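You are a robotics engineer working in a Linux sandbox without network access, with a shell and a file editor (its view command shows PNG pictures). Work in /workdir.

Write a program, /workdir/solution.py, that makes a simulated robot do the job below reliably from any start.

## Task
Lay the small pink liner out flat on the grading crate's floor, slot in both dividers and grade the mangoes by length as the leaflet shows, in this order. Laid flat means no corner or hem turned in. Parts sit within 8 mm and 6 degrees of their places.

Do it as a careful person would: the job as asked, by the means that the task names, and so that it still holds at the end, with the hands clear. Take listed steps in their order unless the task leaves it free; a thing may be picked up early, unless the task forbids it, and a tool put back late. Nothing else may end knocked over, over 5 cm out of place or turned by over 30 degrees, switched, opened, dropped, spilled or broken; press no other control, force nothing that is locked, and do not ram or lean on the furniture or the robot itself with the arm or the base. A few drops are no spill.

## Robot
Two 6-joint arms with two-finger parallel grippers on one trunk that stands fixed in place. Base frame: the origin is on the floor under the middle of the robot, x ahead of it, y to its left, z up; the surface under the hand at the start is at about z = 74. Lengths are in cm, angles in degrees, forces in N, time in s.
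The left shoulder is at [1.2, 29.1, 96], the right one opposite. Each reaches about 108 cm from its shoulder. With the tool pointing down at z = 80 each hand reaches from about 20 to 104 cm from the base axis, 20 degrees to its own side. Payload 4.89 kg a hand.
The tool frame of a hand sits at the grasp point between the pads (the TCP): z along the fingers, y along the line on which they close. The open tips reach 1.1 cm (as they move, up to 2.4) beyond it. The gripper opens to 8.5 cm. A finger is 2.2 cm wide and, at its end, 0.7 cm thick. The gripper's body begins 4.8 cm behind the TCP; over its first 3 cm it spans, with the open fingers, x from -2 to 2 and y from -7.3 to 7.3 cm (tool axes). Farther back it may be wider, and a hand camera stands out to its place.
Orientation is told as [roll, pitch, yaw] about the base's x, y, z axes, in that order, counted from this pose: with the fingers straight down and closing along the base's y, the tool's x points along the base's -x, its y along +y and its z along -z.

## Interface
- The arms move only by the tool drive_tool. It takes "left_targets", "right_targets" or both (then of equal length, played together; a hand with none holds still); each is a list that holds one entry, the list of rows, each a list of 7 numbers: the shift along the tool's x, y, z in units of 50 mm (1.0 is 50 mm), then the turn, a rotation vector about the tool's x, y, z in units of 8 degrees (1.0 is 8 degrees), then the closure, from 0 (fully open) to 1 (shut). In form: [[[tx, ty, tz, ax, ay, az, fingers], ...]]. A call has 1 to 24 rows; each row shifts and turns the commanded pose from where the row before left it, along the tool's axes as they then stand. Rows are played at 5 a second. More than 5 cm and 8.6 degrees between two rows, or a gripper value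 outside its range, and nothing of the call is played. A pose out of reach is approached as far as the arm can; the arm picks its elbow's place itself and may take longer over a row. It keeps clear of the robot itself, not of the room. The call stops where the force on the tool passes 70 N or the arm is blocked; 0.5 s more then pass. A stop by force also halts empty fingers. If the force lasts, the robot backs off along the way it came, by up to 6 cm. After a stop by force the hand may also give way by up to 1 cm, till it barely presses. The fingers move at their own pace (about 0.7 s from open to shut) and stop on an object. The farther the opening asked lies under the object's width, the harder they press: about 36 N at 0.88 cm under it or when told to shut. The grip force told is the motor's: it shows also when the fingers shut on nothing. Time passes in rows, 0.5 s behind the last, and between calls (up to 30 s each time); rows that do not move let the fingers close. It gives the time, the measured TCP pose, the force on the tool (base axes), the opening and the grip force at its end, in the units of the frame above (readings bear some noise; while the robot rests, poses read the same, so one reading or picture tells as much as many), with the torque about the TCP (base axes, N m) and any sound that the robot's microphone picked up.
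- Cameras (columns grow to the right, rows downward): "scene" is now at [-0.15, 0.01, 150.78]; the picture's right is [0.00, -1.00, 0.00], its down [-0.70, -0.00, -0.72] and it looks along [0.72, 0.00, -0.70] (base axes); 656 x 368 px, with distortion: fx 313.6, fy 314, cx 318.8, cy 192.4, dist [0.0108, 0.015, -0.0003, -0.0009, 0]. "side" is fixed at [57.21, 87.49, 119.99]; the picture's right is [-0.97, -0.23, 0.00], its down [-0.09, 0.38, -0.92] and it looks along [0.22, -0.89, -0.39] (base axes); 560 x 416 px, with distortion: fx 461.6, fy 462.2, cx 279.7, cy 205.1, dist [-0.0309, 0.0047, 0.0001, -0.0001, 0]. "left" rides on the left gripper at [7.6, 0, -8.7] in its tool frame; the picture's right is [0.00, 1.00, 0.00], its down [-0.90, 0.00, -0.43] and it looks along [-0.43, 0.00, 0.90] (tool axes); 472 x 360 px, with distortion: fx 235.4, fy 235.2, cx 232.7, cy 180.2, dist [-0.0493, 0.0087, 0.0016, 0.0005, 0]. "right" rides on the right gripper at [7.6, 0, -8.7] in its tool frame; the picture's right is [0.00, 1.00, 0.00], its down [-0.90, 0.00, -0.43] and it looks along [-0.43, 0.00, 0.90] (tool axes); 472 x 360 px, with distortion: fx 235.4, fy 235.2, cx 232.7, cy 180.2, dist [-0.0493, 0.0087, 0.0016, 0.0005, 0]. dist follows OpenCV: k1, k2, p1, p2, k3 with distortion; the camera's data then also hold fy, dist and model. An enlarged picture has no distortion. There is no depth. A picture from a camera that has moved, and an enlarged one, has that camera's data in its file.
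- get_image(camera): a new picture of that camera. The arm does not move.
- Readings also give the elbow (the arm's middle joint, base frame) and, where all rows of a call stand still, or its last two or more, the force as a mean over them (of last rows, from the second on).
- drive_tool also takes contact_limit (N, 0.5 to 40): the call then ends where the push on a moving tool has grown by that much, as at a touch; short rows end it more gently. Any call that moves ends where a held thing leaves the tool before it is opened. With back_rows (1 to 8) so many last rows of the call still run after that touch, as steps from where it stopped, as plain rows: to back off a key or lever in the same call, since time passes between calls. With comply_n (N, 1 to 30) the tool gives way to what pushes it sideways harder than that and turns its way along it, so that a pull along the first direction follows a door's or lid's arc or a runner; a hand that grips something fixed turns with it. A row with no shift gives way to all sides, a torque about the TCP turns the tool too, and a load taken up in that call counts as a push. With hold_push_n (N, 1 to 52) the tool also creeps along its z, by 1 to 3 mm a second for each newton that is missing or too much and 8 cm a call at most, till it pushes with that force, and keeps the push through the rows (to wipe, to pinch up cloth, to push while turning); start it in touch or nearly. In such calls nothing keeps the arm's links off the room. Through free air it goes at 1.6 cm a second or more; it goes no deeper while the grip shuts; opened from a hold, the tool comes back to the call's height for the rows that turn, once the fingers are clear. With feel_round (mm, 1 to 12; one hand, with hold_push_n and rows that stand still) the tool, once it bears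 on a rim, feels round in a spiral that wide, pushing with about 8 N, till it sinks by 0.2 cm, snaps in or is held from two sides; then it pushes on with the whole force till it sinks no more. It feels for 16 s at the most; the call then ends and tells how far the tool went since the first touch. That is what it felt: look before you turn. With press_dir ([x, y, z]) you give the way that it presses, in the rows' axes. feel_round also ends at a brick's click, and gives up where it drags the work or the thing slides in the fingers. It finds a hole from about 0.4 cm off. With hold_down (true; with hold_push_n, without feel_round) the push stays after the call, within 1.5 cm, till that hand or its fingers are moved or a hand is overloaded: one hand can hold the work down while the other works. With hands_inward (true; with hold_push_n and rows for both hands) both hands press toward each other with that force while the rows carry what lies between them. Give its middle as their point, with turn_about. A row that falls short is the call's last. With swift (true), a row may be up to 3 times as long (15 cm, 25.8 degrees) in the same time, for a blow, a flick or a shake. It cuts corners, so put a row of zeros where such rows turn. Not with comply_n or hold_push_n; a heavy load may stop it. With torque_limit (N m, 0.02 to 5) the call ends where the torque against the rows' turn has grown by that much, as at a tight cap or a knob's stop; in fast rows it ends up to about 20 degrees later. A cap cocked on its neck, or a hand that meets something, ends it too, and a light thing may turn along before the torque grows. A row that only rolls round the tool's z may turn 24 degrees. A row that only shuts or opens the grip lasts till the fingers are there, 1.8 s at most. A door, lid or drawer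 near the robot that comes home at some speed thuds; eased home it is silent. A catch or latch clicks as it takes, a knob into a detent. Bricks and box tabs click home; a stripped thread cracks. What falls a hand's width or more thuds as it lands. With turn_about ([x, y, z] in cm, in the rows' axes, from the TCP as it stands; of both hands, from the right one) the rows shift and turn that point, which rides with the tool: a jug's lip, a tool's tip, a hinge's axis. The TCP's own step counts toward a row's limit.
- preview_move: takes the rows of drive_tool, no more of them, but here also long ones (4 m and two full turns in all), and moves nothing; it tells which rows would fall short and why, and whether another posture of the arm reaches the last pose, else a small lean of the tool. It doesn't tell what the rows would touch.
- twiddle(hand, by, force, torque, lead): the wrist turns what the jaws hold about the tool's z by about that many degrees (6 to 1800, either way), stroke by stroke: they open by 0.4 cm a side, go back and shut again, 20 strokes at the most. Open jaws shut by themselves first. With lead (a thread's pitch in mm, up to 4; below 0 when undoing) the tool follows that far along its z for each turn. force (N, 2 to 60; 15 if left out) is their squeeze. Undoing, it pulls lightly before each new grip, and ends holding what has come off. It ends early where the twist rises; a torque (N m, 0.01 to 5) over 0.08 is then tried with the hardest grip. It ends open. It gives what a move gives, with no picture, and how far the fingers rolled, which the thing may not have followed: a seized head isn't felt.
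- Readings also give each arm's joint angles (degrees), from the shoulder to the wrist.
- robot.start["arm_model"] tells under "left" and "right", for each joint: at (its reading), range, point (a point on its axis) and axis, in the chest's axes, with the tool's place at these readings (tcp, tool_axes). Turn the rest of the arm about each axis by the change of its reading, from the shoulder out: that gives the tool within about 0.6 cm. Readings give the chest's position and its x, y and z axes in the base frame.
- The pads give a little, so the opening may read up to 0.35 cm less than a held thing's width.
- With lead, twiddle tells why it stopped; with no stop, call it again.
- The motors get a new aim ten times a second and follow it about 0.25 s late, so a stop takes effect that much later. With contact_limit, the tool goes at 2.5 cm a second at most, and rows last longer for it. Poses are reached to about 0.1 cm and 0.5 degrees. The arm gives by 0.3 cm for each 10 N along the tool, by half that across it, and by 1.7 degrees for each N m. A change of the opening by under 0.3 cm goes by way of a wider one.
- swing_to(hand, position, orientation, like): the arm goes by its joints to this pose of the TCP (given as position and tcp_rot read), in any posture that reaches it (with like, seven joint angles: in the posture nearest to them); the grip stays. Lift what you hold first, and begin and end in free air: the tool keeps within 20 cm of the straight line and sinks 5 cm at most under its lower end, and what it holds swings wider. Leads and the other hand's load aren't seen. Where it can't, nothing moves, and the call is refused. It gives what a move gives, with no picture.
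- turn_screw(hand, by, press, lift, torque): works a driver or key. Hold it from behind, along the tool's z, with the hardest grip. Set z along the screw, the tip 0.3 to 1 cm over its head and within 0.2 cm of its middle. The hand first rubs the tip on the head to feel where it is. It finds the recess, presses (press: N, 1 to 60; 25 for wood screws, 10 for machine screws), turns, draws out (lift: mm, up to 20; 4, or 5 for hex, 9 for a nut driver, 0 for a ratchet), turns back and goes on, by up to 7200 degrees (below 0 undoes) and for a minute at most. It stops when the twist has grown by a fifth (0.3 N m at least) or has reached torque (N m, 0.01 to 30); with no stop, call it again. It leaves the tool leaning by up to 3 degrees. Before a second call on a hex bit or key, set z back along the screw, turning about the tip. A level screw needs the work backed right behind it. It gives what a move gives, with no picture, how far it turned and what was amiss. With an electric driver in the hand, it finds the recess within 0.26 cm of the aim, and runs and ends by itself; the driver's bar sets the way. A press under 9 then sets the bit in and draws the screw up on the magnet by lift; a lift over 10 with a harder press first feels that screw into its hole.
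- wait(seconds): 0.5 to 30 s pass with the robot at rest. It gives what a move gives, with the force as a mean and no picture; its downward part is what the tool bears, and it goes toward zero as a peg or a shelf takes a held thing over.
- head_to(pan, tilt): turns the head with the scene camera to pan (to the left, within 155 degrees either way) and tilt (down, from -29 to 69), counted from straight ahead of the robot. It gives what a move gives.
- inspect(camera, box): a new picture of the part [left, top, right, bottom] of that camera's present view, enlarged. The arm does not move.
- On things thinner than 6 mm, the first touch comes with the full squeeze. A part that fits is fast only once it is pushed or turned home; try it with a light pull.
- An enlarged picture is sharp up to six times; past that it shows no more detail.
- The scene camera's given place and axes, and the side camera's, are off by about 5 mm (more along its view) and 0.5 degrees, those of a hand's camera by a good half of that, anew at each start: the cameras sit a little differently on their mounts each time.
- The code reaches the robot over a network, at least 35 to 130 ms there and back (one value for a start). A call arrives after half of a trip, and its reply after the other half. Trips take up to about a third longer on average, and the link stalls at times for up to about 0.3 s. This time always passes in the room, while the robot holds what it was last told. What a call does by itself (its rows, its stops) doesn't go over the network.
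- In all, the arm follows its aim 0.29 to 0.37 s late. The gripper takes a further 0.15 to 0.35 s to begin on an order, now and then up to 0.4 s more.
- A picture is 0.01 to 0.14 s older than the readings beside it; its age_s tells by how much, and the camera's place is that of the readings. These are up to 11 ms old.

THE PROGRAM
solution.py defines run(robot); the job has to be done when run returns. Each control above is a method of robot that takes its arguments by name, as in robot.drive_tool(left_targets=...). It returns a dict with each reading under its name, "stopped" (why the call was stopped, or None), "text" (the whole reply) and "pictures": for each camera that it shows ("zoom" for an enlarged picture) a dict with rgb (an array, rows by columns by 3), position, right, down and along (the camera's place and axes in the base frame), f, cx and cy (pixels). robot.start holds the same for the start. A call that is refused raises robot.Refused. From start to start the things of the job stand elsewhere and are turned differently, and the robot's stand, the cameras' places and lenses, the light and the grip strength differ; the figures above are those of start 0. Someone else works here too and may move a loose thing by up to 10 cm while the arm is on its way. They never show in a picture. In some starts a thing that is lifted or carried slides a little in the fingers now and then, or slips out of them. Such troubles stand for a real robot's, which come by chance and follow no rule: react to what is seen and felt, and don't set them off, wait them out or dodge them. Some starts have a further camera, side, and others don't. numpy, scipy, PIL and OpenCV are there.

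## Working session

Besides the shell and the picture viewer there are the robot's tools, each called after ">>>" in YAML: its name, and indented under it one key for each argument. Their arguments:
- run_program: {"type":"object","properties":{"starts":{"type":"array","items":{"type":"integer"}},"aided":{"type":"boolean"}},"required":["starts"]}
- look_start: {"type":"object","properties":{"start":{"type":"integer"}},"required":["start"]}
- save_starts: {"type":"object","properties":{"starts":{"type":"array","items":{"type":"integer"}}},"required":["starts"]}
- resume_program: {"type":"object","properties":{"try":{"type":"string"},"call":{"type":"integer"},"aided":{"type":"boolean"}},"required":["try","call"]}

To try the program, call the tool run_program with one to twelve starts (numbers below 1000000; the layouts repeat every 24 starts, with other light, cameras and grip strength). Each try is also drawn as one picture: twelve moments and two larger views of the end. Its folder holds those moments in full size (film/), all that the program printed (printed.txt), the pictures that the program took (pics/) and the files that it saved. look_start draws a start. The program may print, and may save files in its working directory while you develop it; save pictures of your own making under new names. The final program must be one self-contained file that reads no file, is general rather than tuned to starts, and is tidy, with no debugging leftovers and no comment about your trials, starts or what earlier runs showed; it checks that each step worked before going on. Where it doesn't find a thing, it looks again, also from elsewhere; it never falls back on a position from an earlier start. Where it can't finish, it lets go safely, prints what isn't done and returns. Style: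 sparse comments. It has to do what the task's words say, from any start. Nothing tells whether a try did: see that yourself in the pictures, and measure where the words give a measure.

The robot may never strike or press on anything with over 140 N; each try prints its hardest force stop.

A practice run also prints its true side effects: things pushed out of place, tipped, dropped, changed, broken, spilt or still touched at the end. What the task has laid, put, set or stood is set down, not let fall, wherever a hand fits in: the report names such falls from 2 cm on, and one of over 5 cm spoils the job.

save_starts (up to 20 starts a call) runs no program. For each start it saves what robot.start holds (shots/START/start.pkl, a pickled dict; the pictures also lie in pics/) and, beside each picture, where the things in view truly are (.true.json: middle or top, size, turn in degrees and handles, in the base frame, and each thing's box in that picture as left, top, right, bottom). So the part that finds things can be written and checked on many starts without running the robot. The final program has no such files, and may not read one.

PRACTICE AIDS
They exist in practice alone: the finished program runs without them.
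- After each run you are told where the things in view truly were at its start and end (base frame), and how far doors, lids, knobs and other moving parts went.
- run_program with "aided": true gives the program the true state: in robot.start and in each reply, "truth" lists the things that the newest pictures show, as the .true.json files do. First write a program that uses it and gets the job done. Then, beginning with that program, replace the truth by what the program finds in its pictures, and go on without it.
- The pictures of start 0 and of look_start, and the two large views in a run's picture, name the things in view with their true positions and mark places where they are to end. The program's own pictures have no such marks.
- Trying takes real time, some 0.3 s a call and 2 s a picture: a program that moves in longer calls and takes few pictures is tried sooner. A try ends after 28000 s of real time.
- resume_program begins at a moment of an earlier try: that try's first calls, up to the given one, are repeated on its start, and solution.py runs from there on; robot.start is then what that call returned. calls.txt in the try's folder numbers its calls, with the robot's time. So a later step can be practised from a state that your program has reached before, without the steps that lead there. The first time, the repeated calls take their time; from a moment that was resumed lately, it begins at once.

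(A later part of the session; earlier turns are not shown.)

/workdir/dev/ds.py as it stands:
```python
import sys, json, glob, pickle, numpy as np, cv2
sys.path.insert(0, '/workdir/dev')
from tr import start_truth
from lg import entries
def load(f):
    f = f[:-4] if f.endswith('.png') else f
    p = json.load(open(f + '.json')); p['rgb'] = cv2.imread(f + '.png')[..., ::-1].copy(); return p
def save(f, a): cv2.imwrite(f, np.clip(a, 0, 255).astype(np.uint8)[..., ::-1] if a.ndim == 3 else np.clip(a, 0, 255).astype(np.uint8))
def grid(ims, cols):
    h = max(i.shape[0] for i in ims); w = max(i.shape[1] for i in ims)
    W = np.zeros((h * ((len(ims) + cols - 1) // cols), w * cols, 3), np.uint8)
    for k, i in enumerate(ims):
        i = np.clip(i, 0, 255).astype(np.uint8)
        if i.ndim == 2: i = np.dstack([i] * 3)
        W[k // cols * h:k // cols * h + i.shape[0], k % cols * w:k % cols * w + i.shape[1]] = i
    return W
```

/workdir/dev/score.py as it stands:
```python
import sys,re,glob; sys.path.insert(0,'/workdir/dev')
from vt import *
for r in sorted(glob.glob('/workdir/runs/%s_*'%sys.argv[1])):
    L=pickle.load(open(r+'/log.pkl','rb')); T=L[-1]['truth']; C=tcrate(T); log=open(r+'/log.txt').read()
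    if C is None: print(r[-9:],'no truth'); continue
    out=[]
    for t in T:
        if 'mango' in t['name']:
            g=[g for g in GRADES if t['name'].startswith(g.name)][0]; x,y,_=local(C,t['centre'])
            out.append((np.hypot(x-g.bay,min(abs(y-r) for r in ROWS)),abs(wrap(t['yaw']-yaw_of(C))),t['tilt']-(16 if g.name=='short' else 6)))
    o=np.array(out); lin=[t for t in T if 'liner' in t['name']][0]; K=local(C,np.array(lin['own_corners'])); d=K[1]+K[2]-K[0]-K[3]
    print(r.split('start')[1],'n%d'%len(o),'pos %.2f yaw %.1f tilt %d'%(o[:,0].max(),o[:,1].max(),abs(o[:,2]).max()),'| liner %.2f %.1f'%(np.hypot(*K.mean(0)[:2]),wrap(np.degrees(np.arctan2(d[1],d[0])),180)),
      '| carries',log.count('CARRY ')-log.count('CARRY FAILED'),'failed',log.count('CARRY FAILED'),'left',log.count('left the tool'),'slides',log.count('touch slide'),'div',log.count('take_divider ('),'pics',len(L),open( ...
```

>>> run_program:
  starts: [200,201,202,203,204,205,206,207,208,209,210,211]
  aided: true

```text
start 200: the program ran to its end; ended at 680 s after 276 calls; force stops 0; side effects: none; picture: runs/046_start200/film.png
truly, at the start (base frame, cm): small pink liner middle [80.0, 30.5, 74.1], its own corners [[63.9, 19.5, 74.0], [96.9, 20.7, 74.0], [96.1, 41.5, 74.0], [63.1, 40.4, 74.0]], 100% lying open; grading crate's floor top [79.0, -13.0, 74.8], turned -90.0 degrees; crate divider middle [81.1, 16.8, 79.1], turned -5.0 degrees; crate divider middle [80.8, 13.2, 79.1], turned -5.0 degrees; long netted mango middle [68.9, -40.2, 76.5], turned 4.0 degrees; long netted mango middle [94.1, -49.7, 76.5], turned -179.0 degrees; long netted mango middle [80.4, -60.4, 76.5], turned -1.0 degrees; medium netted mango middle [84.7, -39.1, 76.3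], turned -173.0 degrees; medium netted mango middle [67.5, -49.1, 76.3], turned 7.0 degrees; medium netted mango middle [94.9, -62.1, 76.3], turned 28.0 degrees; short netted mango middle [96.3, -41.1, 76.1], turned -5.0 degrees; short netted mango middle [81.0, -51.5, 76.1], turned -167.0 degrees; short netted mango middle [67.0, -58.7, 76.1], turned 167.0 degrees; grading crate middle [79.0, -13.0, 79.5], turned -90.0 degrees; divider holder middle [80.9, 15.0, 75.1], turned -5.0 degrees
truly, at the end (base frame, cm): small pink liner middle [79.2, -12.8, 74.9], its own corners [[69.1, 3.8, 74.8], [68.4, -29.2, 74.8], [89.4, -29.5, 74.8], [89.9, 3.5, 75.1]], 100% lying open; grading crate's floor top [79.0, -13.0, 74.8], turned -90.0 degrees; crate divider middle [79.2, -9.0, 79.5], turned 0.0 degrees; crate divider middle [79.0, -20.8, 79.5], turned 0.0 degrees; long netted mango middle [78.8, -2.3, 77.3], turned -89.0 degrees; long netted mango middle [71.6, -2.1, 77.4], turned -90.0 degrees; long netted mango middle [86.7, -2.1, 77.3], turned -91.0 degrees; medium netted mango middle [71.6, -15.1, 77.1], turned -90.0 degrees; medium netted mango middle [86.6, -14.8, 77.1], turned -90.0 degrees; medium netted mango middle [79.0, -15.1, 77.1], turned -90.0 degrees; short netted mango middle [79.2, -25.7, 76.9], turned -90.0 degrees; short netted mango middle [71.6, -25.9, 76.9], turned -88.0 degrees; short netted mango middle [86.6, -26.0, 76.9], turned -90.0 degrees

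start 201: the program ran to its end; ended at 769 s after 309 calls; force stops 0; side effects: none; picture: runs/046_start201/film.png
truly, at the start (base frame, cm): small pink liner middle [85.0, 40.5, 74.1], its own corners [[68.9, 29.5, 74.0], [101.9, 30.6, 74.0], [101.1, 51.5, 74.0], [68.2, 50.4, 74.0]], 100% lying open; grading crate's floor top [84.0, -3.0, 74.8], turned -90.0 degrees; crate divider middle [88.6, 26.7, 79.1], turned 7.0 degrees; crate divider middle [89.1, 23.1, 79.1], turned 7.0 degrees; long netted mango middle [74.8, -29.4, 76.5], turned -13.0 degrees; long netted mango middle [98.0, -39.0, 76.5], turned -176.0 degrees; long netted mango middle [85.8, -50.3, 76.5], turned 3.0 degrees; medium netted mango middle [88.9, -29.8, 76.3], turned 175.0 degrees; medium netted mango middle [73.7, -38.8, 76.3], turned 0.0 degrees; medium netted mango middle [105.9, -48.8, 76.3], turned -24.0 degrees; short netted mango middle [104.6, -30.8, 76.1], turned -6.0 degrees; short netted mango middle [85.0, -38.8, 76.1], turned -176.0 degrees; short netted mango middle [72.2, -50.3, 76.1], turned -178.0 degrees
truly, at the end (base frame, cm): small pink liner middle [84.0, -3.1, 74.9], its own corners [[73.6, 13.4, 75.0], [73.5, -19.6, 74.8], [94.5, -19.6, 74.8], [94.5, 13.4, 75.2]], 100% lying open; grading crate's floor top [84.0, -3.0, 74.8], turned -90.0 degrees; crate divider middle [84.0, 0.9, 79.5], turned 0.0 degrees; crate divider middle [83.9, -10.9, 79.5], turned 0.0 degrees; long netted mango middle [84.2, 7.9, 77.3], turned -91.0 degrees; long netted mango middle [91.4, 7.9, 77.3], turned -90.0 degrees; long netted mango middle [76.4, 8.0, 77.3], turned -90.0 degrees; medium netted mango middle [76.4, -5.1, 77.1], turned -88.0 degrees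; medium netted mango middle [91.4, -5.0, 77.1], turned -91.0 degrees; medium netted mango middle [83.8, -5.2, 77.1], turned -89.0 degrees; short netted mango middle [84.0, -16.2, 76.9], turned -91.0 degrees; short netted mango middle [91.6, -15.8, 76.9], turned -90.0 degrees; short netted mango middle [76.6, -15.9, 76.9], turned -90.0 degrees

start 202: the program ran to its end; ended at 772 s after 312 calls; force stops 0; side effects: none; picture: runs/046_start202/film.png
truly, at the start (base frame, cm): small pink liner middle [80.0, 40.5, 74.1], its own corners [[63.9, 29.5, 74.0], [96.8, 30.7, 74.0], [96.1, 51.5, 74.0], [63.1, 50.4, 74.0]], 100% lying open; grading crate's floor top [79.0, -3.0, 74.8], turned -90.0 degrees; crate divider middle [77.3, 25.9, 79.1], turned -11.0 degrees; crate divider middle [76.7, 22.4, 79.1], turned -11.0 degrees; long netted mango middle [67.8, -29.0, 76.5], turned -3.0 degrees; long netted mango middle [96.6, -39.7, 76.5], turned -174.0 degrees; long netted mango middle [80.9, -47.2, 76.5], turned -2.0 degrees; medium netted mango middle [81.6, -29.0, 76.3], turned -176.0 degrees; medium netted mango middle [68.3, -38.8, 76.3], turned -4.0 degrees; medium netted mango middle [104.7, -48.4, 76.3], turned 4.0 degrees; short netted mango middle [104.3, -29.6, 76.1], turned -15.0 degrees; short netted mango middle [79.9, -38.4, 76.1], turned -174.0 degrees; short netted mango middle [68.0, -52.5, 76.1], turned 172.0 degrees; divider holder middle [77.0, 24.1, 75.1], turned -11.0 degrees; grading crate middle [79.0, -3.0, 79.5], turned -90.0 degrees
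truly, at the end (base frame, cm): small pink liner middle [79.6, -3.2, 74.9], its own corners [[69.1, 13.3, 74.8], [69.2, -19.7, 74.8], [90.2, -19.6, 74.8], [89.9, 13.4, 75.2]], 100% lying open; grading crate's floor top [79.6, -3.2, 74.8], turned -89.0 degrees; crate divider middle [79.7, 0.8, 79.5], turned 0.0 degrees; crate divider middle [79.7, -11.0, 79.5], turned 1.0 degrees; long netted mango middle [79.5, 7.9, 77.3], turned -89.0 degrees; long netted mango middle [86.9, 7.5, 77.3], turned -91.0 degrees; long netted mango middle [72.1, 7.7, 77.3], turned -88.0 degrees; medium netted mango middle [72.2, -5.6, 77.1], turned -90.0 degrees; medium netted mango middle [87.2, -5.1, 77.1], turned -88.0 degrees; medium netted mango middle [79.9, -5.0, 77.1], turned -90.0 degrees; short netted mango middle [80.1, -15.9, 76.9], turned -92.0 degrees; short netted mango middle [72.4, -15.9, 76.9], turned -90.0 degrees; short netted mango middle [87.8, -15.9, 76.9], turned -89.0 degrees; divider holder middle [77.0, 24.1, 75.1], turned -11.0 degrees

start 203: the program ran to its end; ended at 863 s after 355 calls; force stops 0; side effects: none; picture: runs/046_start203/film.png
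truly, at the start (base frame, cm): small pink liner middle [85.0, 35.5, 74.1], its own corners [[68.9, 24.5, 74.0], [101.8, 25.7, 74.0], [101.1, 46.5, 74.0], [68.1, 45.4, 74.0]], 100% lying open; grading crate's floor top [84.0, -8.0, 74.8], turned -90.0 degrees; crate divider middle [91.5, 20.3, 79.1], turned -8.0 degrees; crate divider middle [91.0, 16.8, 79.1], turned -8.0 degrees; long netted mango middle [74.7, -34.2, 76.5], turned 3.0 degrees; long netted mango middle [98.8, -44.2, 76.5], turned 178.0 degrees; long netted mango middle [85.9, -55.6, 76.5], turned -12.0 degrees; medium netted mango middle [90.0, -33.6, 76.3], turned 179.0 degrees; medium netted mango middle [71.1, -42.1, 76.3], turned -5.0 degrees; medium netted mango middle [103.0, -55.8, 76.3], turned -12.0 degrees; short netted mango middle [105.3, -33.4, 76.1], turned -21.0 degrees; short netted mango middle [83.8, -44.2, 76.1], turned 175.0 degrees; short netted mango middle [72.1, -51.1, 76.1], turned -161.0 degrees; grading crate middle [84.0, -8.0, 79.5], turned -90.0 degrees
truly, at the end (base frame, cm): small pink liner middle [84.2, -8.1, 74.8], its own corners [[73.8, 8.5, 74.8], [73.6, -24.5, 74.8], [94.6, -24.6, 74.8], [94.8, 8.4, 74.8]], 100% lying open; grading crate's floor top [84.0, -7.9, 74.8], turned -90.0 degrees; crate divider middle [84.1, -4.0, 79.5], turned 0.0 degrees; crate divider middle [84.0, -15.7, 79.5], turned 0.0 degrees; long netted mango middle [83.9, 2.9, 77.3], turned -90.0 degrees; long netted mango middle [76.6, 2.8, 77.3], turned -91.0 degrees; long netted mango middle [91.9, 2.8, 77.3], turned -91.0 degrees; medium netted mango middle [76.5, -10.2, 77.1], turned -88.0 degrees; medium netted mango middle [91.6, -10.1, 77.1], turned -90.0 degrees; medium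 netted mango middle [83.8, -10.0, 77.1], turned -90.0 degrees; short netted mango middle [84.3, -20.6, 76.9], turned -91.0 degrees; short netted mango middle [91.8, -20.6, 76.9], turned -91.0 degrees; short netted mango middle [76.7, -20.8, 76.9], turned -91.0 degrees

start 204: the program ran to its end; ended at 258 s after 128 calls; force stops 0; side effects: none; picture: runs/046_start204/film.png
truly, at the start (base frame, cm): small pink liner middle [80.0, 35.5, 74.1], its own corners [[63.9, 24.5, 74.0], [96.8, 25.7, 74.0], [96.1, 46.5, 74.0], [63.1, 45.4, 74.0]], 100% lying open; grading crate's floor top [79.0, -8.0, 74.8], turned -90.0 degrees; crate divider middle [88.7, 21.0, 79.1], turned -12.0 degrees; crate divider middle [88.0, 17.5, 79.1], turned -12.0 degrees; long netted mango middle [70.7, -33.4, 76.5], turned 6.0 degrees; long netted mango middle [93.3, -44.1, 76.5], turned 177.0 degrees; long netted mango middle [80.7, -53.8, 76.5], turned -19.0 degrees; medium netted mango middle [84.3, -35.1, 76.3], turned -178.0 degrees; medium netted mango middle [68.2, -44.1, 76.3], turned 2.0 degrees; medium netted mango middle [98.0, -53.1, 76.3], turned 12.0 degrees; short netted mango middle [97.0, -33.3, 76.1], turned 1.0 degrees; short netted mango middle [80.4, -43.9, 76.1], turned 174.0 degrees; short netted mango middle [68.1, -57.4, 76.1], turned -180.0 degrees; grading crate middle [79.0, -8.0, 79.5], turned -90.0 degrees
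truly, at the end (base frame, cm): small pink liner middle [62.8, 33.0, 74.8], its own corners [[52.7, 49.7, 74.8], [52.0, 16.8, 74.9], [73.0, 16.3, 74.8], [73.6, 49.3, 74.8]], 100% lying open; grading crate's floor top [62.9, 32.8, 74.8], turned -90.0 degrees; crate divider middle [62.8, 42.3, 75.0], turned -1.0 degrees; crate divider middle [62.8, 25.0, 79.5], turned 0.0 degrees; long netted mango middle [70.7, -33.4, 76.5], turned 6.0 degrees; long netted mango middle [93.3, -44.1, 76.5], turned 177.0 degrees; long netted mango middle [80.7, -53.8, 76.5], turned -19.0 degrees; medium netted mango middle [84.3, -35.1, 76.3], turned -178.0 degrees; medium netted mango middle [68.2, -44.1, 76.3], turned 2.0 degrees; medium netted mango middle [98.0, -53.1, 76.3], turned 12.0 degrees; short netted mango middle [97.0, -33.3, 76.1], turned 1.0 degrees; short netted mango middle [80.4, -43.9, 76.1], turned 174.0 degrees; short netted mango middle [68.1, -57.4, 76.1], turned -180.0 degrees; grading crate middle [62.9, 32.8, 79.5], turned -90.0 degrees
Not done: slotting in the dividers, grading the mangoes (the crate cannot be found).

start 205: the program ran to its end; ended at 744 s after 300 calls; force stops 0; side effects: none; picture: runs/046_start205/film.png
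truly, at the start (base frame, cm): small pink liner middle [80.0, 30.5, 74.1], its own corners [[63.9, 19.5, 74.0], [96.9, 20.7, 74.0], [96.1, 41.5, 74.0], [63.1, 40.4, 74.0]], 100% lying open; grading crate's floor top [80.1, -18.0, 74.8], turned -5.0 degrees; crate divider middle [86.7, 12.2, 79.1], turned -11.0 degrees; crate divider middle [86.0, 8.7, 79.1], turned -11.0 degrees; long netted mango middle [69.2, -39.8, 76.5], turned 3.0 degrees; long netted mango middle [95.0, -48.9, 76.5], turned -177.0 degrees; long netted mango middle [80.0, -58.9, 76.5], turned 3.0 degrees; medium netted mango middle [83.6, -39.7, 76.3], turned 180.0 degrees; medium netted mango middle [67.0, -47.7, 76.3], turned 3.0 degrees; medium netted mango middle [94.5, -59.4, 76.3], turned 25.0 degrees; short netted mango middle [102.2, -40.1, 76.1], turned -7.0 degrees; short netted mango middle [82.2, -48.0, 76.1], turned -164.0 degrees; short netted mango middle [66.4, -57.1, 76.1], turned 170.0 degrees
truly, at the end (base frame, cm): small pink liner middle [80.2, -18.0, 74.9], its own corners [[62.8, -27.0, 74.8], [95.7, -29.9, 74.8], [97.5, -9.0, 74.8], [64.6, -6.3, 75.1]], 100% lying open; grading crate's floor top [80.3, -18.0, 74.8], turned -5.0 degrees; crate divider middle [76.4, -17.5, 79.5], turned -95.0 degrees; crate divider middle [88.1, -18.7, 79.5], turned -95.0 degrees; long netted mango middle [69.4, -16.9, 77.3], turned -4.0 degrees; long netted mango middle [70.0, -9.6, 77.3], turned -6.0 degrees; long netted mango middle [68.6, -24.6, 77.3], turned -4.0 degrees; medium netted mango middle [82.5, -18.4, 77.1], turned -6.0 degrees; medium netted mango middle [81.5, -25.7, 77.1], turned -6.0 degrees; medium netted mango middle [82.7, -10.9, 77.1], turned -6.0 degrees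; short netted mango middle [93.0, -18.9, 76.9], turned -7.0 degrees; short netted mango middle [93.7, -11.4, 76.9], turned -6.0 degrees; short netted mango middle [92.5, -26.3, 76.9], turned -5.0 degrees

start 206: the program ran to its end; ended at 1030 s after 410 calls; force stops 0; side effects: none; picture: runs/046_start206/film.png
truly, at the start (base frame, cm): small pink liner middle [85.0, 40.5, 74.1], its own corners [[68.9, 29.5, 74.0], [101.9, 30.6, 74.0], [101.1, 51.5, 74.0], [68.2, 50.4, 74.0]], 100% lying open; grading crate's floor top [84.0, -3.0, 74.8], turned -90.0 degrees; crate divider middle [90.7, 24.5, 79.1], turned -2.0 degrees; crate divider middle [90.5, 20.9, 79.1], turned -2.0 degrees; long netted mango middle [72.8, -28.9, 76.5], turned 4.0 degrees; long netted mango middle [98.9, -39.1, 76.5], turned 179.0 degrees; long netted mango middle [85.5, -48.1, 76.5], turned 1.0 degrees; medium netted mango middle [87.0, -28.5, 76.3], turned -173.0 degrees; medium netted mango middle [72.3, -36.7, 76.3], turned 0.0 degrees; medium netted mango middle [105.5, -49.0, 76.3], turned 26.0 degrees; short netted mango middle [106.8, -28.4, 76.1], turned -2.0 degrees; short netted mango middle [86.2, -38.8, 76.1], turned -180.0 degrees; short netted mango middle [72.6, -45.3, 76.1], turned 165.0 degrees; grading crate middle [84.0, -3.0, 79.5], turned -90.0 degrees
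truly, at the end (base frame, cm): small pink liner middle [83.9, -3.1, 74.9], its own corners [[73.6, 13.5, 74.8], [73.3, -19.5, 74.8], [94.3, -19.7, 74.8], [94.5, 13.3, 75.3]], 100% lying open; grading crate's floor top [84.1, -3.0, 74.8], turned -90.0 degrees; crate divider middle [84.3, 0.9, 79.5], turned 0.0 degrees; crate divider middle [83.9, -10.8, 79.5], turned 0.0 degrees; long netted mango middle [83.8, 7.9, 77.3], turned -92.0 degrees; long netted mango middle [76.3, 8.0, 77.3], turned -90.0 degrees; long netted mango middle [91.3, 7.8, 77.3], turned -90.0 degrees; medium netted mango middle [84.1, -5.2, 77.1], turned -90.0 degrees; medium netted mango middle [76.4, -5.0, 77.1], turned -91.0 degrees; medium netted mango middle [91.5, -5.1, 77.1], turned -90.0 degrees; short netted mango middle [84.1, -16.1, 76.9], turned -90.0 degrees; short netted mango middle [91.7, -15.6, 76.9], turned -89.0 degrees; short netted mango middle [76.8, -15.8, 76.9], turned -89.0 degrees

start 207: the program ran to its end; ended at 677 s after 295 calls; force stops 0; side effects: none; picture: runs/046_start207/film.png
truly, at the start (base frame, cm): small pink liner middle [80.0, 40.5, 74.1], its own corners [[63.9, 29.5, 74.0], [96.9, 30.6, 74.0], [96.1, 51.5, 74.0], [63.2, 50.4, 74.0]], 100% lying open; grading crate's floor top [79.0, -3.0, 74.8], turned -90.0 degrees; crate divider middle [87.9, 25.7, 79.1], turned -8.0 degrees; crate divider middle [87.4, 22.2, 79.1], turned -8.0 degrees; long netted mango middle [67.8, -28.4, 76.5], turned 4.0 degrees; long netted mango middle [93.8, -39.2, 76.5], turned 178.0 degrees; long netted mango middle [80.9, -52.2, 76.5], turned -4.0 degrees; medium netted mango middle [81.8, -29.2, 76.3], turned 164.0 degrees;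 medium netted mango middle [68.6, -37.1, 76.3], turned -9.0 degrees; medium netted mango middle [95.7, -49.1, 76.3], turned -18.0 degrees; short netted mango middle [98.2, -28.4, 76.1], turned 2.0 degrees; short netted mango middle [81.6, -39.6, 76.1], turned -180.0 degrees; short netted mango middle [66.9, -47.0, 76.1], turned 168.0 degrees; grading crate middle [79.0, -3.0, 79.5], turned -90.0 degrees
truly, at the end (base frame, cm): small pink liner middle [79.2, -2.9, 74.9], its own corners [[68.8, 13.7, 74.8], [68.7, -19.4, 74.8], [89.7, -19.4, 74.8], [89.6, 13.5, 75.8]], 100% lying open; grading crate's floor top [79.7, -3.0, 74.8], turned -90.0 degrees; crate divider middle [79.9, 0.9, 79.5], turned 0.0 degrees; crate divider middle [79.4, -10.9, 79.5], turned 0.0 degrees; long netted mango middle [79.7, 8.0, 77.3], turned -90.0 degrees; long netted mango middle [87.7, 7.8, 77.4], turned -92.0 degrees; long netted mango middle [72.3, 7.9, 77.3], turned -92.0 degrees; medium netted mango middle [72.0, -4.7, 77.1], turned -91.0 degrees; medium netted mango middle [79.7, -5.2, 77.1], turned -91.0 degrees; medium netted mango middle [87.1, -4.9, 77.1], turned -90.0 degrees; short netted mango middle [79.8, -15.9, 76.9], turned -91.0 degrees; short netted mango middle [72.2, -15.9, 76.9], turned -91.0 degrees; short netted mango middle [87.4, -15.7, 76.9], turned -92.0 degrees

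start 208: the program ran to its end; ended at 905 s after 363 calls; force stops 0; side effects: none; picture: runs/046_start208/film.png
truly, at the start (base frame, cm): small pink liner middle [80.0, 40.5, 74.1], its own corners [[63.9, 29.5, 74.0], [96.8, 30.7, 74.0], [96.1, 51.5, 74.0], [63.1, 50.4, 74.0]], 100% lying open; grading crate's floor top [80.1, -4.1, 74.8], turned -179.0 degrees; crate divider middle [76.3, 18.9, 79.1], turned 9.0 degrees; crate divider middle [76.8, 15.3, 79.1], turned 9.0 degrees; long netted mango middle [69.2, -27.8, 76.5], turned 24.0 degrees; long netted mango middle [96.2, -39.5, 76.5], turned 176.0 degrees; long netted mango middle [80.3, -47.8, 76.5], turned -3.0 degrees; medium netted mango middle [83.6, -28.6, 76.3], turned 173.0 degrees; medium netted mango middle [67.9, -38.3, 76.3], turned -3.0 degrees; medium netted mango middle [98.0, -51.4, 76.3], turned 8.0 degrees; short netted mango middle [102.2, -28.0, 76.1], turned -33.0 degrees; short netted mango middle [80.1, -38.0, 76.1], turned 178.0 degrees; short netted mango middle [65.1, -49.0, 76.1], turned 175.0 degrees; divider holder middle [76.5, 17.1, 75.1], turned 9.0 degrees; grading crate middle [80.1, -4.1, 79.5], turned -179.0 degrees
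truly, at the end (base frame, cm): small pink liner middle [80.3, -4.4, 74.9], its own corners [[64.0, -15.2, 74.8], [96.9, -14.6, 74.9], [96.6, 6.4, 74.8], [63.6, 5.8, 74.8]], 100% lying open; grading crate's floor top [80.2, -4.1, 74.8], turned -179.0 degrees; crate divider middle [72.4, -4.3, 79.5], turned -89.0 degrees; crate divider middle [84.1, -4.1, 79.5], turned -89.0 degrees; long netted mango middle [91.1, -11.6, 77.3], turned 180.0 degrees; long netted mango middle [90.8, 3.3, 77.3], turned -178.0 degrees; long netted mango middle [91.2, -3.9, 77.3], turned -179.0 degrees; medium netted mango middle [77.9, 3.5, 77.1], turned -178.0 degrees; medium netted mango middle [78.3, -11.5, 77.1], turned -178.0 degrees; medium netted mango middle [78.1, -4.1, 77.1], turned -178.0 degrees; short netted mango middle [67.4, -4.3, 76.9], turned 179.0 degrees; short netted mango middle [67.1, -12.1, 76.9], turned 180.0 degrees; short netted mango middle [67.0, 3.0, 76.9], turned -180.0 degrees

start 209: the program ran to its end; ended at 987 s after 404 calls; force stops 0; side effects: none; picture: runs/046_start209/film.png
truly, at the start (base frame, cm): small pink liner middle [85.0, 40.5, 74.1], its own corners [[68.9, 29.5, 74.0], [101.8, 30.7, 74.0], [101.1, 51.5, 74.0], [68.1, 50.4, 74.0]], 100% lying open; grading crate's floor top [84.0, -3.0, 74.8], turned -90.0 degrees; crate divider middle [90.5, 24.3, 79.1], turned 1.0 degrees; crate divider middle [90.5, 20.7, 79.1], turned 1.0 degrees; long netted mango middle [75.7, -28.5, 76.5], turned 3.0 degrees; long netted mango middle [98.2, -38.5, 76.5], turned -178.0 degrees; long netted mango middle [86.0, -47.3, 76.5], turned -7.0 degrees; medium netted mango middle [89.6, -28.1, 76.3], turned -173.0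 degrees; medium netted mango middle [72.2, -39.8, 76.3], turned -1.0 degrees; medium netted mango middle [107.5, -49.3, 76.3], turned 26.0 degrees; short netted mango middle [110.2, -28.2, 76.1], turned 17.0 degrees; short netted mango middle [84.8, -37.4, 76.1], turned -171.0 degrees; short netted mango middle [71.4, -48.5, 76.1], turned 171.0 degrees
truly, at the end (base frame, cm): small pink liner middle [84.2, -2.8, 74.9], its own corners [[73.8, 13.8, 74.8], [73.7, -19.2, 74.8], [94.7, -19.3, 74.8], [94.7, 13.7, 75.2]], 100% lying open; grading crate's floor top [84.0, -2.9, 74.8], turned -90.0 degrees; crate divider middle [83.9, 1.0, 79.5], turned 0.0 degrees; crate divider middle [84.0, -10.8, 79.5], turned 0.0 degrees; long netted mango middle [83.9, 7.8, 77.3], turned -90.0 degrees; long netted mango middle [91.4, 7.7, 77.3], turned -92.0 degrees; long netted mango middle [76.4, 7.8, 77.3], turned -89.0 degrees; medium netted mango middle [84.0, -5.0, 77.1], turned -90.0 degrees; medium netted mango middle [76.5, -5.1, 77.1], turned -90.0 degrees; medium netted mango middle [91.5, -4.9, 77.1], turned -90.0 degrees; short netted mango middle [84.0, -15.6, 76.9], turned -90.0 degrees; short netted mango middle [76.5, -15.7, 76.9], turned -88.0 degrees; short netted mango middle [91.7, -15.9, 76.9], turned -90.0 degrees

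start 210: the program ran to its end; ended at 850 s after 347 calls; force stops 0; side effects: none; picture: runs/046_start210/film.png
truly, at the start (base frame, cm): small pink liner middle [80.0, 40.5, 74.1], its own corners [[63.9, 29.5, 74.0], [96.8, 30.7, 74.0], [96.1, 51.5, 74.0], [63.1, 50.4, 74.0]], 100% lying open; grading crate's floor top [79.0, -3.0, 74.8], turned -90.0 degrees; crate divider middle [90.0, 25.8, 79.1], turned 1.0 degrees; crate divider middle [90.0, 22.2, 79.1], turned 1.0 degrees; long netted mango middle [67.3, -28.9, 76.5], turned 5.0 degrees; long netted mango middle [97.6, -38.9, 76.5], turned 178.0 degrees; long netted mango middle [80.7, -52.1, 76.5], turned 2.0 degrees; medium netted mango middle [82.4, -29.9, 76.3], turned 172.0 degrees; medium netted mango middle [68.2, -38.0, 76.3], turned -10.0 degrees; medium netted mango middle [94.7, -52.5, 76.3], turned 37.0 degrees; short netted mango middle [102.2, -28.9, 76.1], turned 8.0 degrees; short netted mango middle [82.0, -41.5, 76.1], turned -152.0 degrees; short netted mango middle [66.7, -49.2, 76.1], turned -157.0 degrees; grading crate middle [79.0, -3.0, 79.5], turned -90.0 degrees
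truly, at the end (base frame, cm): small pink liner middle [79.0, -2.8, 74.9], its own corners [[68.5, 13.7, 74.8], [68.5, -19.3, 74.8], [89.5, -19.3, 74.8], [89.4, 13.6, 75.1]], 100% lying open; grading crate's floor top [79.0, -3.0, 74.8], turned -90.0 degrees; crate divider middle [79.1, 0.8, 79.5], turned 0.0 degrees; crate divider middle [78.9, -10.8, 79.5], turned 0.0 degrees; long netted mango middle [79.3, 7.7, 77.3], turned -91.0 degrees; long netted mango middle [71.6, 7.6, 77.3], turned -91.0 degrees; long netted mango middle [86.5, 8.0, 77.3], turned -91.0 degrees; medium netted mango middle [71.5, -5.0, 77.1], turned -89.0 degrees; medium netted mango middle [86.5, -5.3, 77.1], turned -90.0 degrees; medium netted mango middle [78.8, -5.2, 77.1], turned -91.0 degrees; short netted mango middle [79.0, -15.9, 76.9], turned -88.0 degrees; short netted mango middle [86.7, -15.7, 76.9], turned -91.0 degrees; short netted mango middle [71.6, -15.7, 76.9], turned -91.0 degrees

start 211: the program ran to its end; ended at 710 s after 294 calls; force stops 0; side effects: none; picture: runs/046_start211/film.png
truly, at the start (base frame, cm): small pink liner middle [80.0, 30.5, 74.1], its own corners [[63.9, 19.5, 74.0], [96.9, 20.6, 74.0], [96.1, 41.5, 74.0], [63.2, 40.4, 74.0]], 100% lying open; grading crate's floor top [79.0, -13.0, 74.8], turned -90.0 degrees; crate divider middle [74.5, 17.0, 79.1], turned -3.0 degrees; crate divider middle [74.3, 13.4, 79.1], turned -3.0 degrees; long netted mango middle [69.7, -40.2, 76.5], turned 2.0 degrees; long netted mango middle [94.5, -49.4, 76.5], turned 176.0 degrees; long netted mango middle [80.1, -59.7, 76.5], turned 2.0 degrees; medium netted mango middle [84.4, -38.9, 76.3], turned -174.0 degrees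; medium netted mango middle [69.1, -48.4, 76.3], turned -6.0 degrees; medium netted mango middle [97.1, -58.9, 76.3], turned 22.0 degrees; short netted mango middle [102.4, -39.4, 76.1], turned -5.0 degrees; short netted mango middle [81.1, -50.6, 76.1], turned 173.0 degrees; short netted mango middle [67.3, -59.5, 76.1], turned 178.0 degrees; divider holder middle [74.4, 15.2, 75.1], turned -3.0 degrees; grading crate middle [79.0, -13.0, 79.5], turned -90.0 degrees
truly, at the end (base frame, cm): small pink liner middle [78.9, -13.2, 74.9], its own corners [[68.3, 3.3, 74.8], [68.5, -29.8, 74.8], [89.5, -29.6, 74.8], [89.1, 3.4, 74.8]], 100% lying open; grading crate's floor top [79.0, -13.1, 74.8], turned -90.0 degrees; crate divider middle [78.9, -9.3, 79.5], turned 0.0 degrees; crate divider middle [79.1, -21.0, 79.5], turned 0.0 degrees; long netted mango middle [79.1, -2.3, 77.3], turned -90.0 degrees; long netted mango middle [86.8, -2.3, 77.3], turned -91.0 degrees; long netted mango middle [71.5, -2.1, 77.3], turned -91.0 degrees; medium netted mango middle [71.5, -15.3, 77.1], turned -90.0 degrees; medium netted mango middle [86.4, -14.9, 77.1], turned -86.0 degrees; medium netted mango middle [78.9, -15.0, 77.1], turned -91.0 degrees; short netted mango middle [79.1, -25.8, 76.9], turned -90.0 degrees; short netted mango middle [86.6, -25.8, 76.9], turned -90.0 degrees; short netted mango middle [71.6, -26.0, 76.9], turned -91.0 degrees
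```

```bash
cd /workdir; python3 dev/score.py 046; cat runs/046_start204/log.txt | cut -c1-220
```

```text
200 n9 pos 0.34 yaw 2.0 tilt 11 | liner 0.25 -1.0 | carries 11 failed 0 left 0 slides 2 div 2 pics 62 
201 n9 pos 0.36 yaw 2.0 tilt 8 | liner 0.10 -0.1 | carries 12 failed 0 left 0 slides 2 div 2 pics 67 
202 n9 pos 0.35 yaw 3.0 tilt 2 | liner 0.05 -0.7 | carries 12 failed 0 left 0 slides 2 div 2 pics 68 
203 n9 pos 0.32 yaw 2.0 tilt 11 | liner 0.25 -0.3 | carries 14 failed 0 left 0 slides 2 div 2 pics 73 
204 n9 pos 97.97 yaw 102.0 tilt 0 | liner 0.24 -1.1 | carries 0 failed 0 left 0 slides 2 div 2 pics 31 e dividers, grading the mangoes (the crate cannot be found).
205 n9 pos 0.48 yaw 2.0 tilt 2 | liner 0.16 0.1 | carries 11 failed 0 left 0 slides 2 div 3 pics 64 
206 n9 pos 0.50 yaw 2.0 tilt 8 | liner 0.20 -0.4 | carries 18 failed 0 left 0 slides 2 div 2 pics 85 
207 n9 pos 0.36 yaw 2.0 tilt 9 | liner 0.51 0.0 | carries 10 failed 0 left 0 slides 2 div 2 pics 62 
208 n9 pos 0.34 yaw 2.0 tilt 11 | liner 0.31 0.0 | carries 15 failed 0 left 1 slides 2 div 2 pics 74 
209 n9 pos 0.39 yaw 2.0 tilt 2 | liner 0.27 -0.1 | carries 18 failed 0 left 0 slides 2 div 3 pics 83 
210 n9 pos 0.36 yaw 2.0 tilt 7 | liner 0.18 0.1 | carries 15 failed 0 left 0 slides 3 div 2 pics 74 
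211 n9 pos 0.36 yaw 4.0 tilt 15 | liner 0.17 0.5 | carries 11 failed 0 left 0 slides 2 div 2 pics 65 
   11 c7 p1 see_crate (78.90 -8.09 0.0 -89.6) err[0.09 -0.10 0.00 0.4]  sup 0.79 seen 0.76
   15 c9 p2 see_crate (79.08 -7.94 0.0 -89.6) err[-0.06 0.08 0.00 0.4]  sup 0.82 seen 0.86
   36 c18 p6 floor_holes 81
   36 c18 p6 floor_holes 69
   36 c18 p6 floor_holes 73
   36 c18 p6 floor_holes 67
   36 c18 p6 floor_holes 81
   36 c18 p6 calibrate (78.96 -7.94 0.0 -89.8) err[-0.06 -0.04 0.00 0.2] 
   36 c18 p6 orient_crate (78.96 -7.94 0.0 -89.8) err[-0.06 -0.04 0.00 0.2] 
   44 c23 p8 see_flat_liner (79.85 35.56 74.0 2.1) err[-0.13 0.04 0.00 0.1] z74.6 open1.00 sup 0.75 seen 1.00
   44 c23 p8 see_table_edge (59.00 35.56 74.0 0.3)
   46   fit slide sup 0.77 seen 0.52 shift 0.52 turn 0.1
   51   ! left call 26 touch "stopped in row 20 (left hand): the force on the tool changed by as much as was asked; the commanded pose now   [80.04, 35.67, 75.19] [-0.5, 0.1, 0.4]
   51 c26 p9 touch slide left 1.21 F [-0.5, 0.1, 0.4]
   59 c31 p10 see_flat_liner (69.37 35.42 74.0 0.5) err[-0.13 -0.01 0.12 0.1] z74.6 open1.00 sup 0.74 seen 1.00
   76 c37 p10 scoop (True, 0.17)
   81 c40 p11 see_crate (78.98 -7.89 0.0 -89.7) err[-0.11 -0.02 0.00 0.3]  sup 0.77 seen 0.86
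  116 c51 p12 see_crate (79.00 -7.89 0.0 -89.7) err[-0.11 0.00 0.00 0.3]  sup 0.77 seen 0.86
  116 c51 p12 see_flat_liner (78.54 -8.17 74.8 -91.6) err[0.02 -0.04 0.00 0.2] z75.6 open1.00 sup 0.88 seen 1.00
  119   fit slide sup 0.76 seen 0.75 shift 0.12 turn -0.1
  124   ! right call 54 touch "stopped in row 20 (right hand): the force on the tool changed by as much as was asked; the commanded pose now  [78.43, -8.25, 75.97] [0.6, 0.8, 1.8]
  124 c54 p13 touch slide left 1.18 F [0.6, 0.8, 1.8]
  131 c59 p14 see_crate (79.01 -7.91 0.0 -89.7) err[-0.09 0.01 0.00 0.3]  sup 0.79 seen 0.85
  131 c59 p14 see_flat_liner (79.00 -7.92 74.8 -89.8) err[0.02 -0.02 0.00 0.1] z75.6 open1.00 sup 0.89 seen 1.00
  133 c61 p15 see_crate (79.03 -7.90 0.0 -89.7) err[-0.10 0.03 0.00 0.3]  sup 0.79 seen 0.85
  133 c61 p15 slot_filled (False, '(78.94 -4.09 79.5 0.2) err[-4.37 -23.01 0.45 12.2] cra t0')
  133 c61 p15 slot_filled (False, '(78.99 -15.84 79.5 0.2) err[-1.88 -34.49 0.45 12.2] cra t0')
  142 c67 p17 see_spare_dividers ['(88.71 20.89 79.1 168.5) err[0.03 -0.11 0.00 0.5] cra t0', '(87.83 17.36 79.1 168.8) err[-0.14 -0.17 0.00 0.8] cra t0']
  142 c67 p17 divider_hop ('left', 7.9, -0.53)
  148 c70 p17 touch take_divider left 0.18 F [-0.6, -0.1, 0.0]
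  152 c72 p17 take_divider (True, 0.38)
  160 c76 p18 see_grasp (79.00 -15.79 92.2 180.0) err[-0.10 0.01 0.13 -0.0] cra t0 change [-0.12 -0.03 -0.27] sup 0.62 seen 1.00
  168 c79 p18 touch insert_divider left 0.08 F [0.0, 0.6, 0.0]
  180 c85 p19 see_crate (78.99 -7.87 0.0 -89.7) err[-0.03 -0.01 0.00 0.3]  sup 0.81 seen 0.85
  180 c85 p19 slot_filled (False, '(78.94 -4.09 79.5 0.2) err[-0.16 11.71 0.05 0.2] cra t0')
  180 c85 p19 slot_filled (True, '(78.99 -15.84 79.5 0.2) err[-0.11 -0.04 0.05 0.2] cra t0')
  189 c90 p20 see_spare_dividers ['(88.80 20.80 79.1 168.6) err[0.14 -0.17 0.00 -0.4] cra t0']
  189 c90 p20 divider_hop ('left', 7.9, -0.35)
  189 c90 p20 divider_hop ('left', -3.85, -0.26)
  194 c92 p20 touch take_divider left 0.13 F [-0.5, -0.1, 0.5]
  198 c94 p20 take_divider (True, 0.38)
  205 c98 p21 see_grasp (78.28 -4.18 92.2 -179.9) err[-0.72 0.03 0.19 -0.9] cra t0 change [ 0.74 -0.02 -0.11] sup 0.54 seen 1.00
  210   ! left call 100 touch "stopped in row 19 (left hand): the force on the tool changed by as much as was asked; the commanded pose now   [79.87, -4.02, 87.56] [0.4, 1.0, -4.3]
  210 c100 p21 touch insert_divider left 3.59 F [0.4, 1.0, -4.3]
  220 c104 p22 see_crate None sup 0.10 seen 0.68
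  222 c106 p23 see_crate None sup 0.10 seen 0.73
  234 c113 p25 see_crate (57.01 27.25 0.0 -0.5) err[5.55 -5.79 0.00 89.5]  sup 0.52 seen 0.67
  236 c115 p26 see_crate (62.76 25.88 0.0 -90.1) err[6.92 -0.04 0.00 -0.1]  sup 0.47 seen 0.53
  258 END
```

View /workdir/runs/046_start204/film.png

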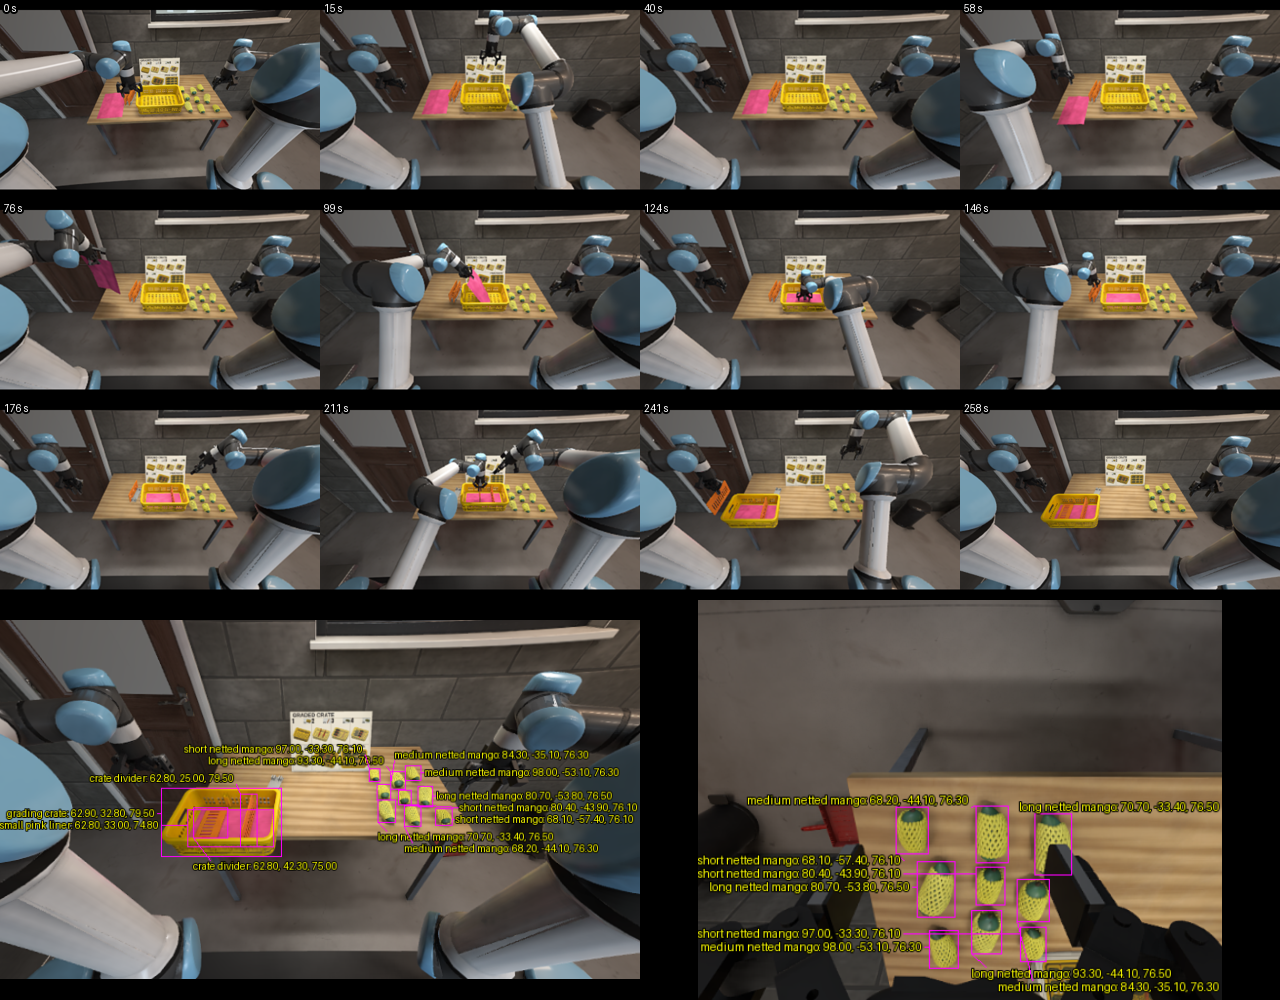

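```bash
cd /workdir; ls runs/046_start204/pics | grep png | sed -n 15,30p; sed -n 96,106p runs/046_start204/calls.txt | cut -c1-400; cat dev/t_held.py | head -40; cat dev/vt.py
```

```text
038_left.png
050_right.png
066_right.png
068_right.png
076_right.png
078_right.png
081_scene.png
084_left.png
095_right.png
106_right.png
112_left.png
121_right.png
128_right.png
131_right.png
135_scene.png
138_right.png
96 203.7 s drive_tool
97 204.8 s drive_tool
98 204.8 s get_image
99 206.1 s drive_tool
100 210.5 s drive_tool
101 213.0 s drive_tool
102 217.3 s drive_tool
103 220.5 s drive_tool
104 220.5 s get_image
105 222.0 s drive_tool
106 222.0 s get_image
import sys; sys.path.insert(0,'dev')
from vt import *
np.set_printoptions(linewidth=200,suppress=True)
M=pickle.load(open('dev/mounts.pkl','rb'))
ims=[]; R=[]
for r in RUNS[:6]:
    m=M.get(os.path.basename(r))
    for e in entries(r):
        if e['tag'] not in sys.argv[1:]: continue
        v=mkview(e,m); H=e['tools'][e['camera']]
        ts=[t for t in e['truth'] if 'mango' in t['name'] and 'centre' in t]
        aim=H[:3,3]-(9*way_out(H) if e['tag']=='near' else 0)
        t=min(ts,key=lambda t:np.linalg.norm(t['centre']-aim)); g=[g for g in GRADES if t['name'].startswith(g.name)][0]
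        T=level(*t['centre'],t['yaw']); S=mango_shape(g)
        free=(0,1,5) if e['tag']=='near' else (0,2,4)
        f=fit(v,S,T@level(.5,0,-.3*(e['tag']=='held')),1.5,free)
        C=tcrate(e['truth']); c=fit(v,CRATE_SHAPE,C,1.0) if C is not None else None
        row=[*local(T,f.pose[:3,3]),*Rotation.from_matrix(T[:3,:3].T@f.pose[:3,:3]).as_rotvec(degrees=True)[1:],f.support,f.in_sight,t['tilt']]
        if c: row+=[*local(C,c.pose[:3,3])[:2],wrap(yaw_of(c.pose)-yaw_of(C)),c.support,c.in_sight]
        print(r[-2:],g.name[:3],np.round(row,2))
        ims.append(draw(v,[(place(f.pose,p),(255,0,0)) for _,p,_ in S],1))
save('dev/m.png',cv2.resize(grid(ims[::2][:20],5),None,fx=0.55,fy=0.55,interpolation=cv2.INTER_AREA))
import sys, time; sys.path.insert(0,'/workdir/dev')
from ds import *
import glob, os
src = open('/workdir/dev/q1.py').read() + open('/workdir/dev/q2.py').read() + open('/workdir/dev/q3.py').read()
exec(compile(src, 'src', 'exec'))
def mkview(e, mounts=None):
    p = load(e['file']); cam = e['camera']
    v = View(p, mounts[cam] if mounts and cam in mounts else np.eye(4))
    if cam in SHOULDER: v.hide_hand(e['tools'][cam], e['widths'][cam])
    v.rgb = cv2.undistort(p['rgb'], v.lens, np.array(p.get('dist', [0] * 5), float)); v.e = e
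    return v
def tcrate(truth):
    t = [t for t in truth if t['name'] == "grading crate's floor"]
    return level(*t[0]['top'][:2], 0, t[0]['yaw']) if t else None
def draw(v, items, sc=2, name=None, rot=True):
    im = v.rgb.copy() if name is None else np.dstack([v.maps[name] * 255] * 3).astype(np.uint8)
    im[v.maps['seen'] < 0.5] = im[v.maps['seen'] < 0.5] // 2 + np.array([0, 0, 100], np.uint8)
    im = cv2.resize(im, None, fx=sc, fy=sc, interpolation=cv2.INTER_CUBIC)
    for pts, col in items:
        h = cv2.convexHull((v.project(pts) * sc + (sc - 1) / 2) * 16).astype(np.int32)
        cv2.polylines(im, [h], True, col, 1, cv2.LINE_AA, 4)
    return im[::-1, ::-1].copy() if rot and v.e['camera'] != 'scene' else im
RUNS = ['/workdir/runs/023_start%d' % s for s in (1, 6, 7, 11, 13, 19, 2, 4, 9, 16)]
```

```bash
cd /workdir; grep -h see_grasp runs/0[23]*/log.txt runs/046*/log.txt | sed 's/.*err/err/' | awk '{print}' | sort -t'[' -k2 -g | awk 'NR<=12 || NR>=0{a[NR]=$0} END{for(i=1;i<=12;i++)print a[i]; print "..."; for(i=NR-11;i<=NR;i++)print a[i]; print NR}'
```

```text
err[-0.96 0.00 0.16 -0.2] cra t0 change [ 0.78  0.01 -0.03] sup 0.56 seen 1.00
err[-0.94 -0.09 0.06 0.5] cra t0 change [ 1.   -0.04  0.12] sup 0.56 seen 1.00
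err[-0.87 -0.00 0.11 -0.5] cra t0 change [ 0.81 -0.01 -0.35] sup 0.54 seen 1.00
err[-0.87 -0.02 0.04 -0.3] cra t0 change [ 1.   -0.01  0.1 ] sup 0.54 seen 1.00
err[-0.85 -0.07 0.01 0.3] cra t0 change [ 0.88 -0.04 -0.07] sup 0.57 seen 1.00
err[-0.82 -0.01 0.14 -0.1] cra t0 change [ 0.96 -0.03 -0.17] sup 0.53 seen 1.00
err[-0.81 0.00 0.05 -0.5] cra t0 change [ 0.91 -0.01 -0.31] sup 0.56 seen 1.00
err[-0.72 -0.03 -0.03 -0.0] cra t0 change [0.9  0.   0.13] sup 0.59 seen 1.00
err[-0.72 0.03 0.19 -0.9] cra t0 change [ 0.74 -0.02 -0.11] sup 0.54 seen 1.00
err[-0.65 0.06 -0.05 0.2] cra t0 change [ 0.87  0.02 -0.15] sup 0.59 seen 1.00
err[-0.58 -0.02 0.02 0.3] cra t0 change [ 0.9   0.01 -0.08] sup 0.58 seen 1.00
err[-0.34 -0.02 0.16 -0.4] cra t0 change [ 0.39 -0.08 -0.43] sup 0.63 seen 1.00
...
err[0.04 0.01 0.09 -0.3] cra t0 change [-0.17  0.   -0.14] sup 0.70 seen 1.00
err[0.05 -0.03 0.10 0.4] cra t0 change [-0.06 -0.01 -0.07] sup 0.63 seen 1.00
err[0.05 -0.04 0.16 -0.2] cra t0 change [-0.95 -0.    0.6 ] sup 0.67 seen 1.00
err[0.06 -0.02 0.25 -0.0] cra t0 change [-0.16 -0.01 -0.22] sup 0.61 seen 1.00
err[0.07 -0.01 0.05 0.2] cra t1 change [-0.22  0.   -0.  ] sup 0.68 seen 1.00
err[0.07 -0.06 -0.08 0.1] cra t0 change [ 0.05 -0.05  0.11] sup 0.65 seen 1.00
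err[0.07 0.04 0.06 0.3] cra t0 change [ 0.13 -0.03 -0.11] sup 0.68 seen 1.00
err[0.09 0.02 0.07 -0.0] cra t0 change [-0.14  0.   -0.23] sup 0.65 seen 1.00
err[0.09 0.05 -0.04 0.5] cra t0 change [-0.07  0.02  0.13] sup 0.66 seen 1.00
err[0.11 0.04 0.01 -0.4] cra t0 change [ 0.02 -0.04  0.67] sup 0.66 seen 1.00
err[0.12 0.05 0.14 -0.3] cra t0 change [ 0.06  0.   -0.11] sup 0.65 seen 1.00
err[0.21 -0.04 0.12 -0.2] cra t0 change [ 0.01  0.01 -0.18] sup 0.63 seen 1.00
82
```

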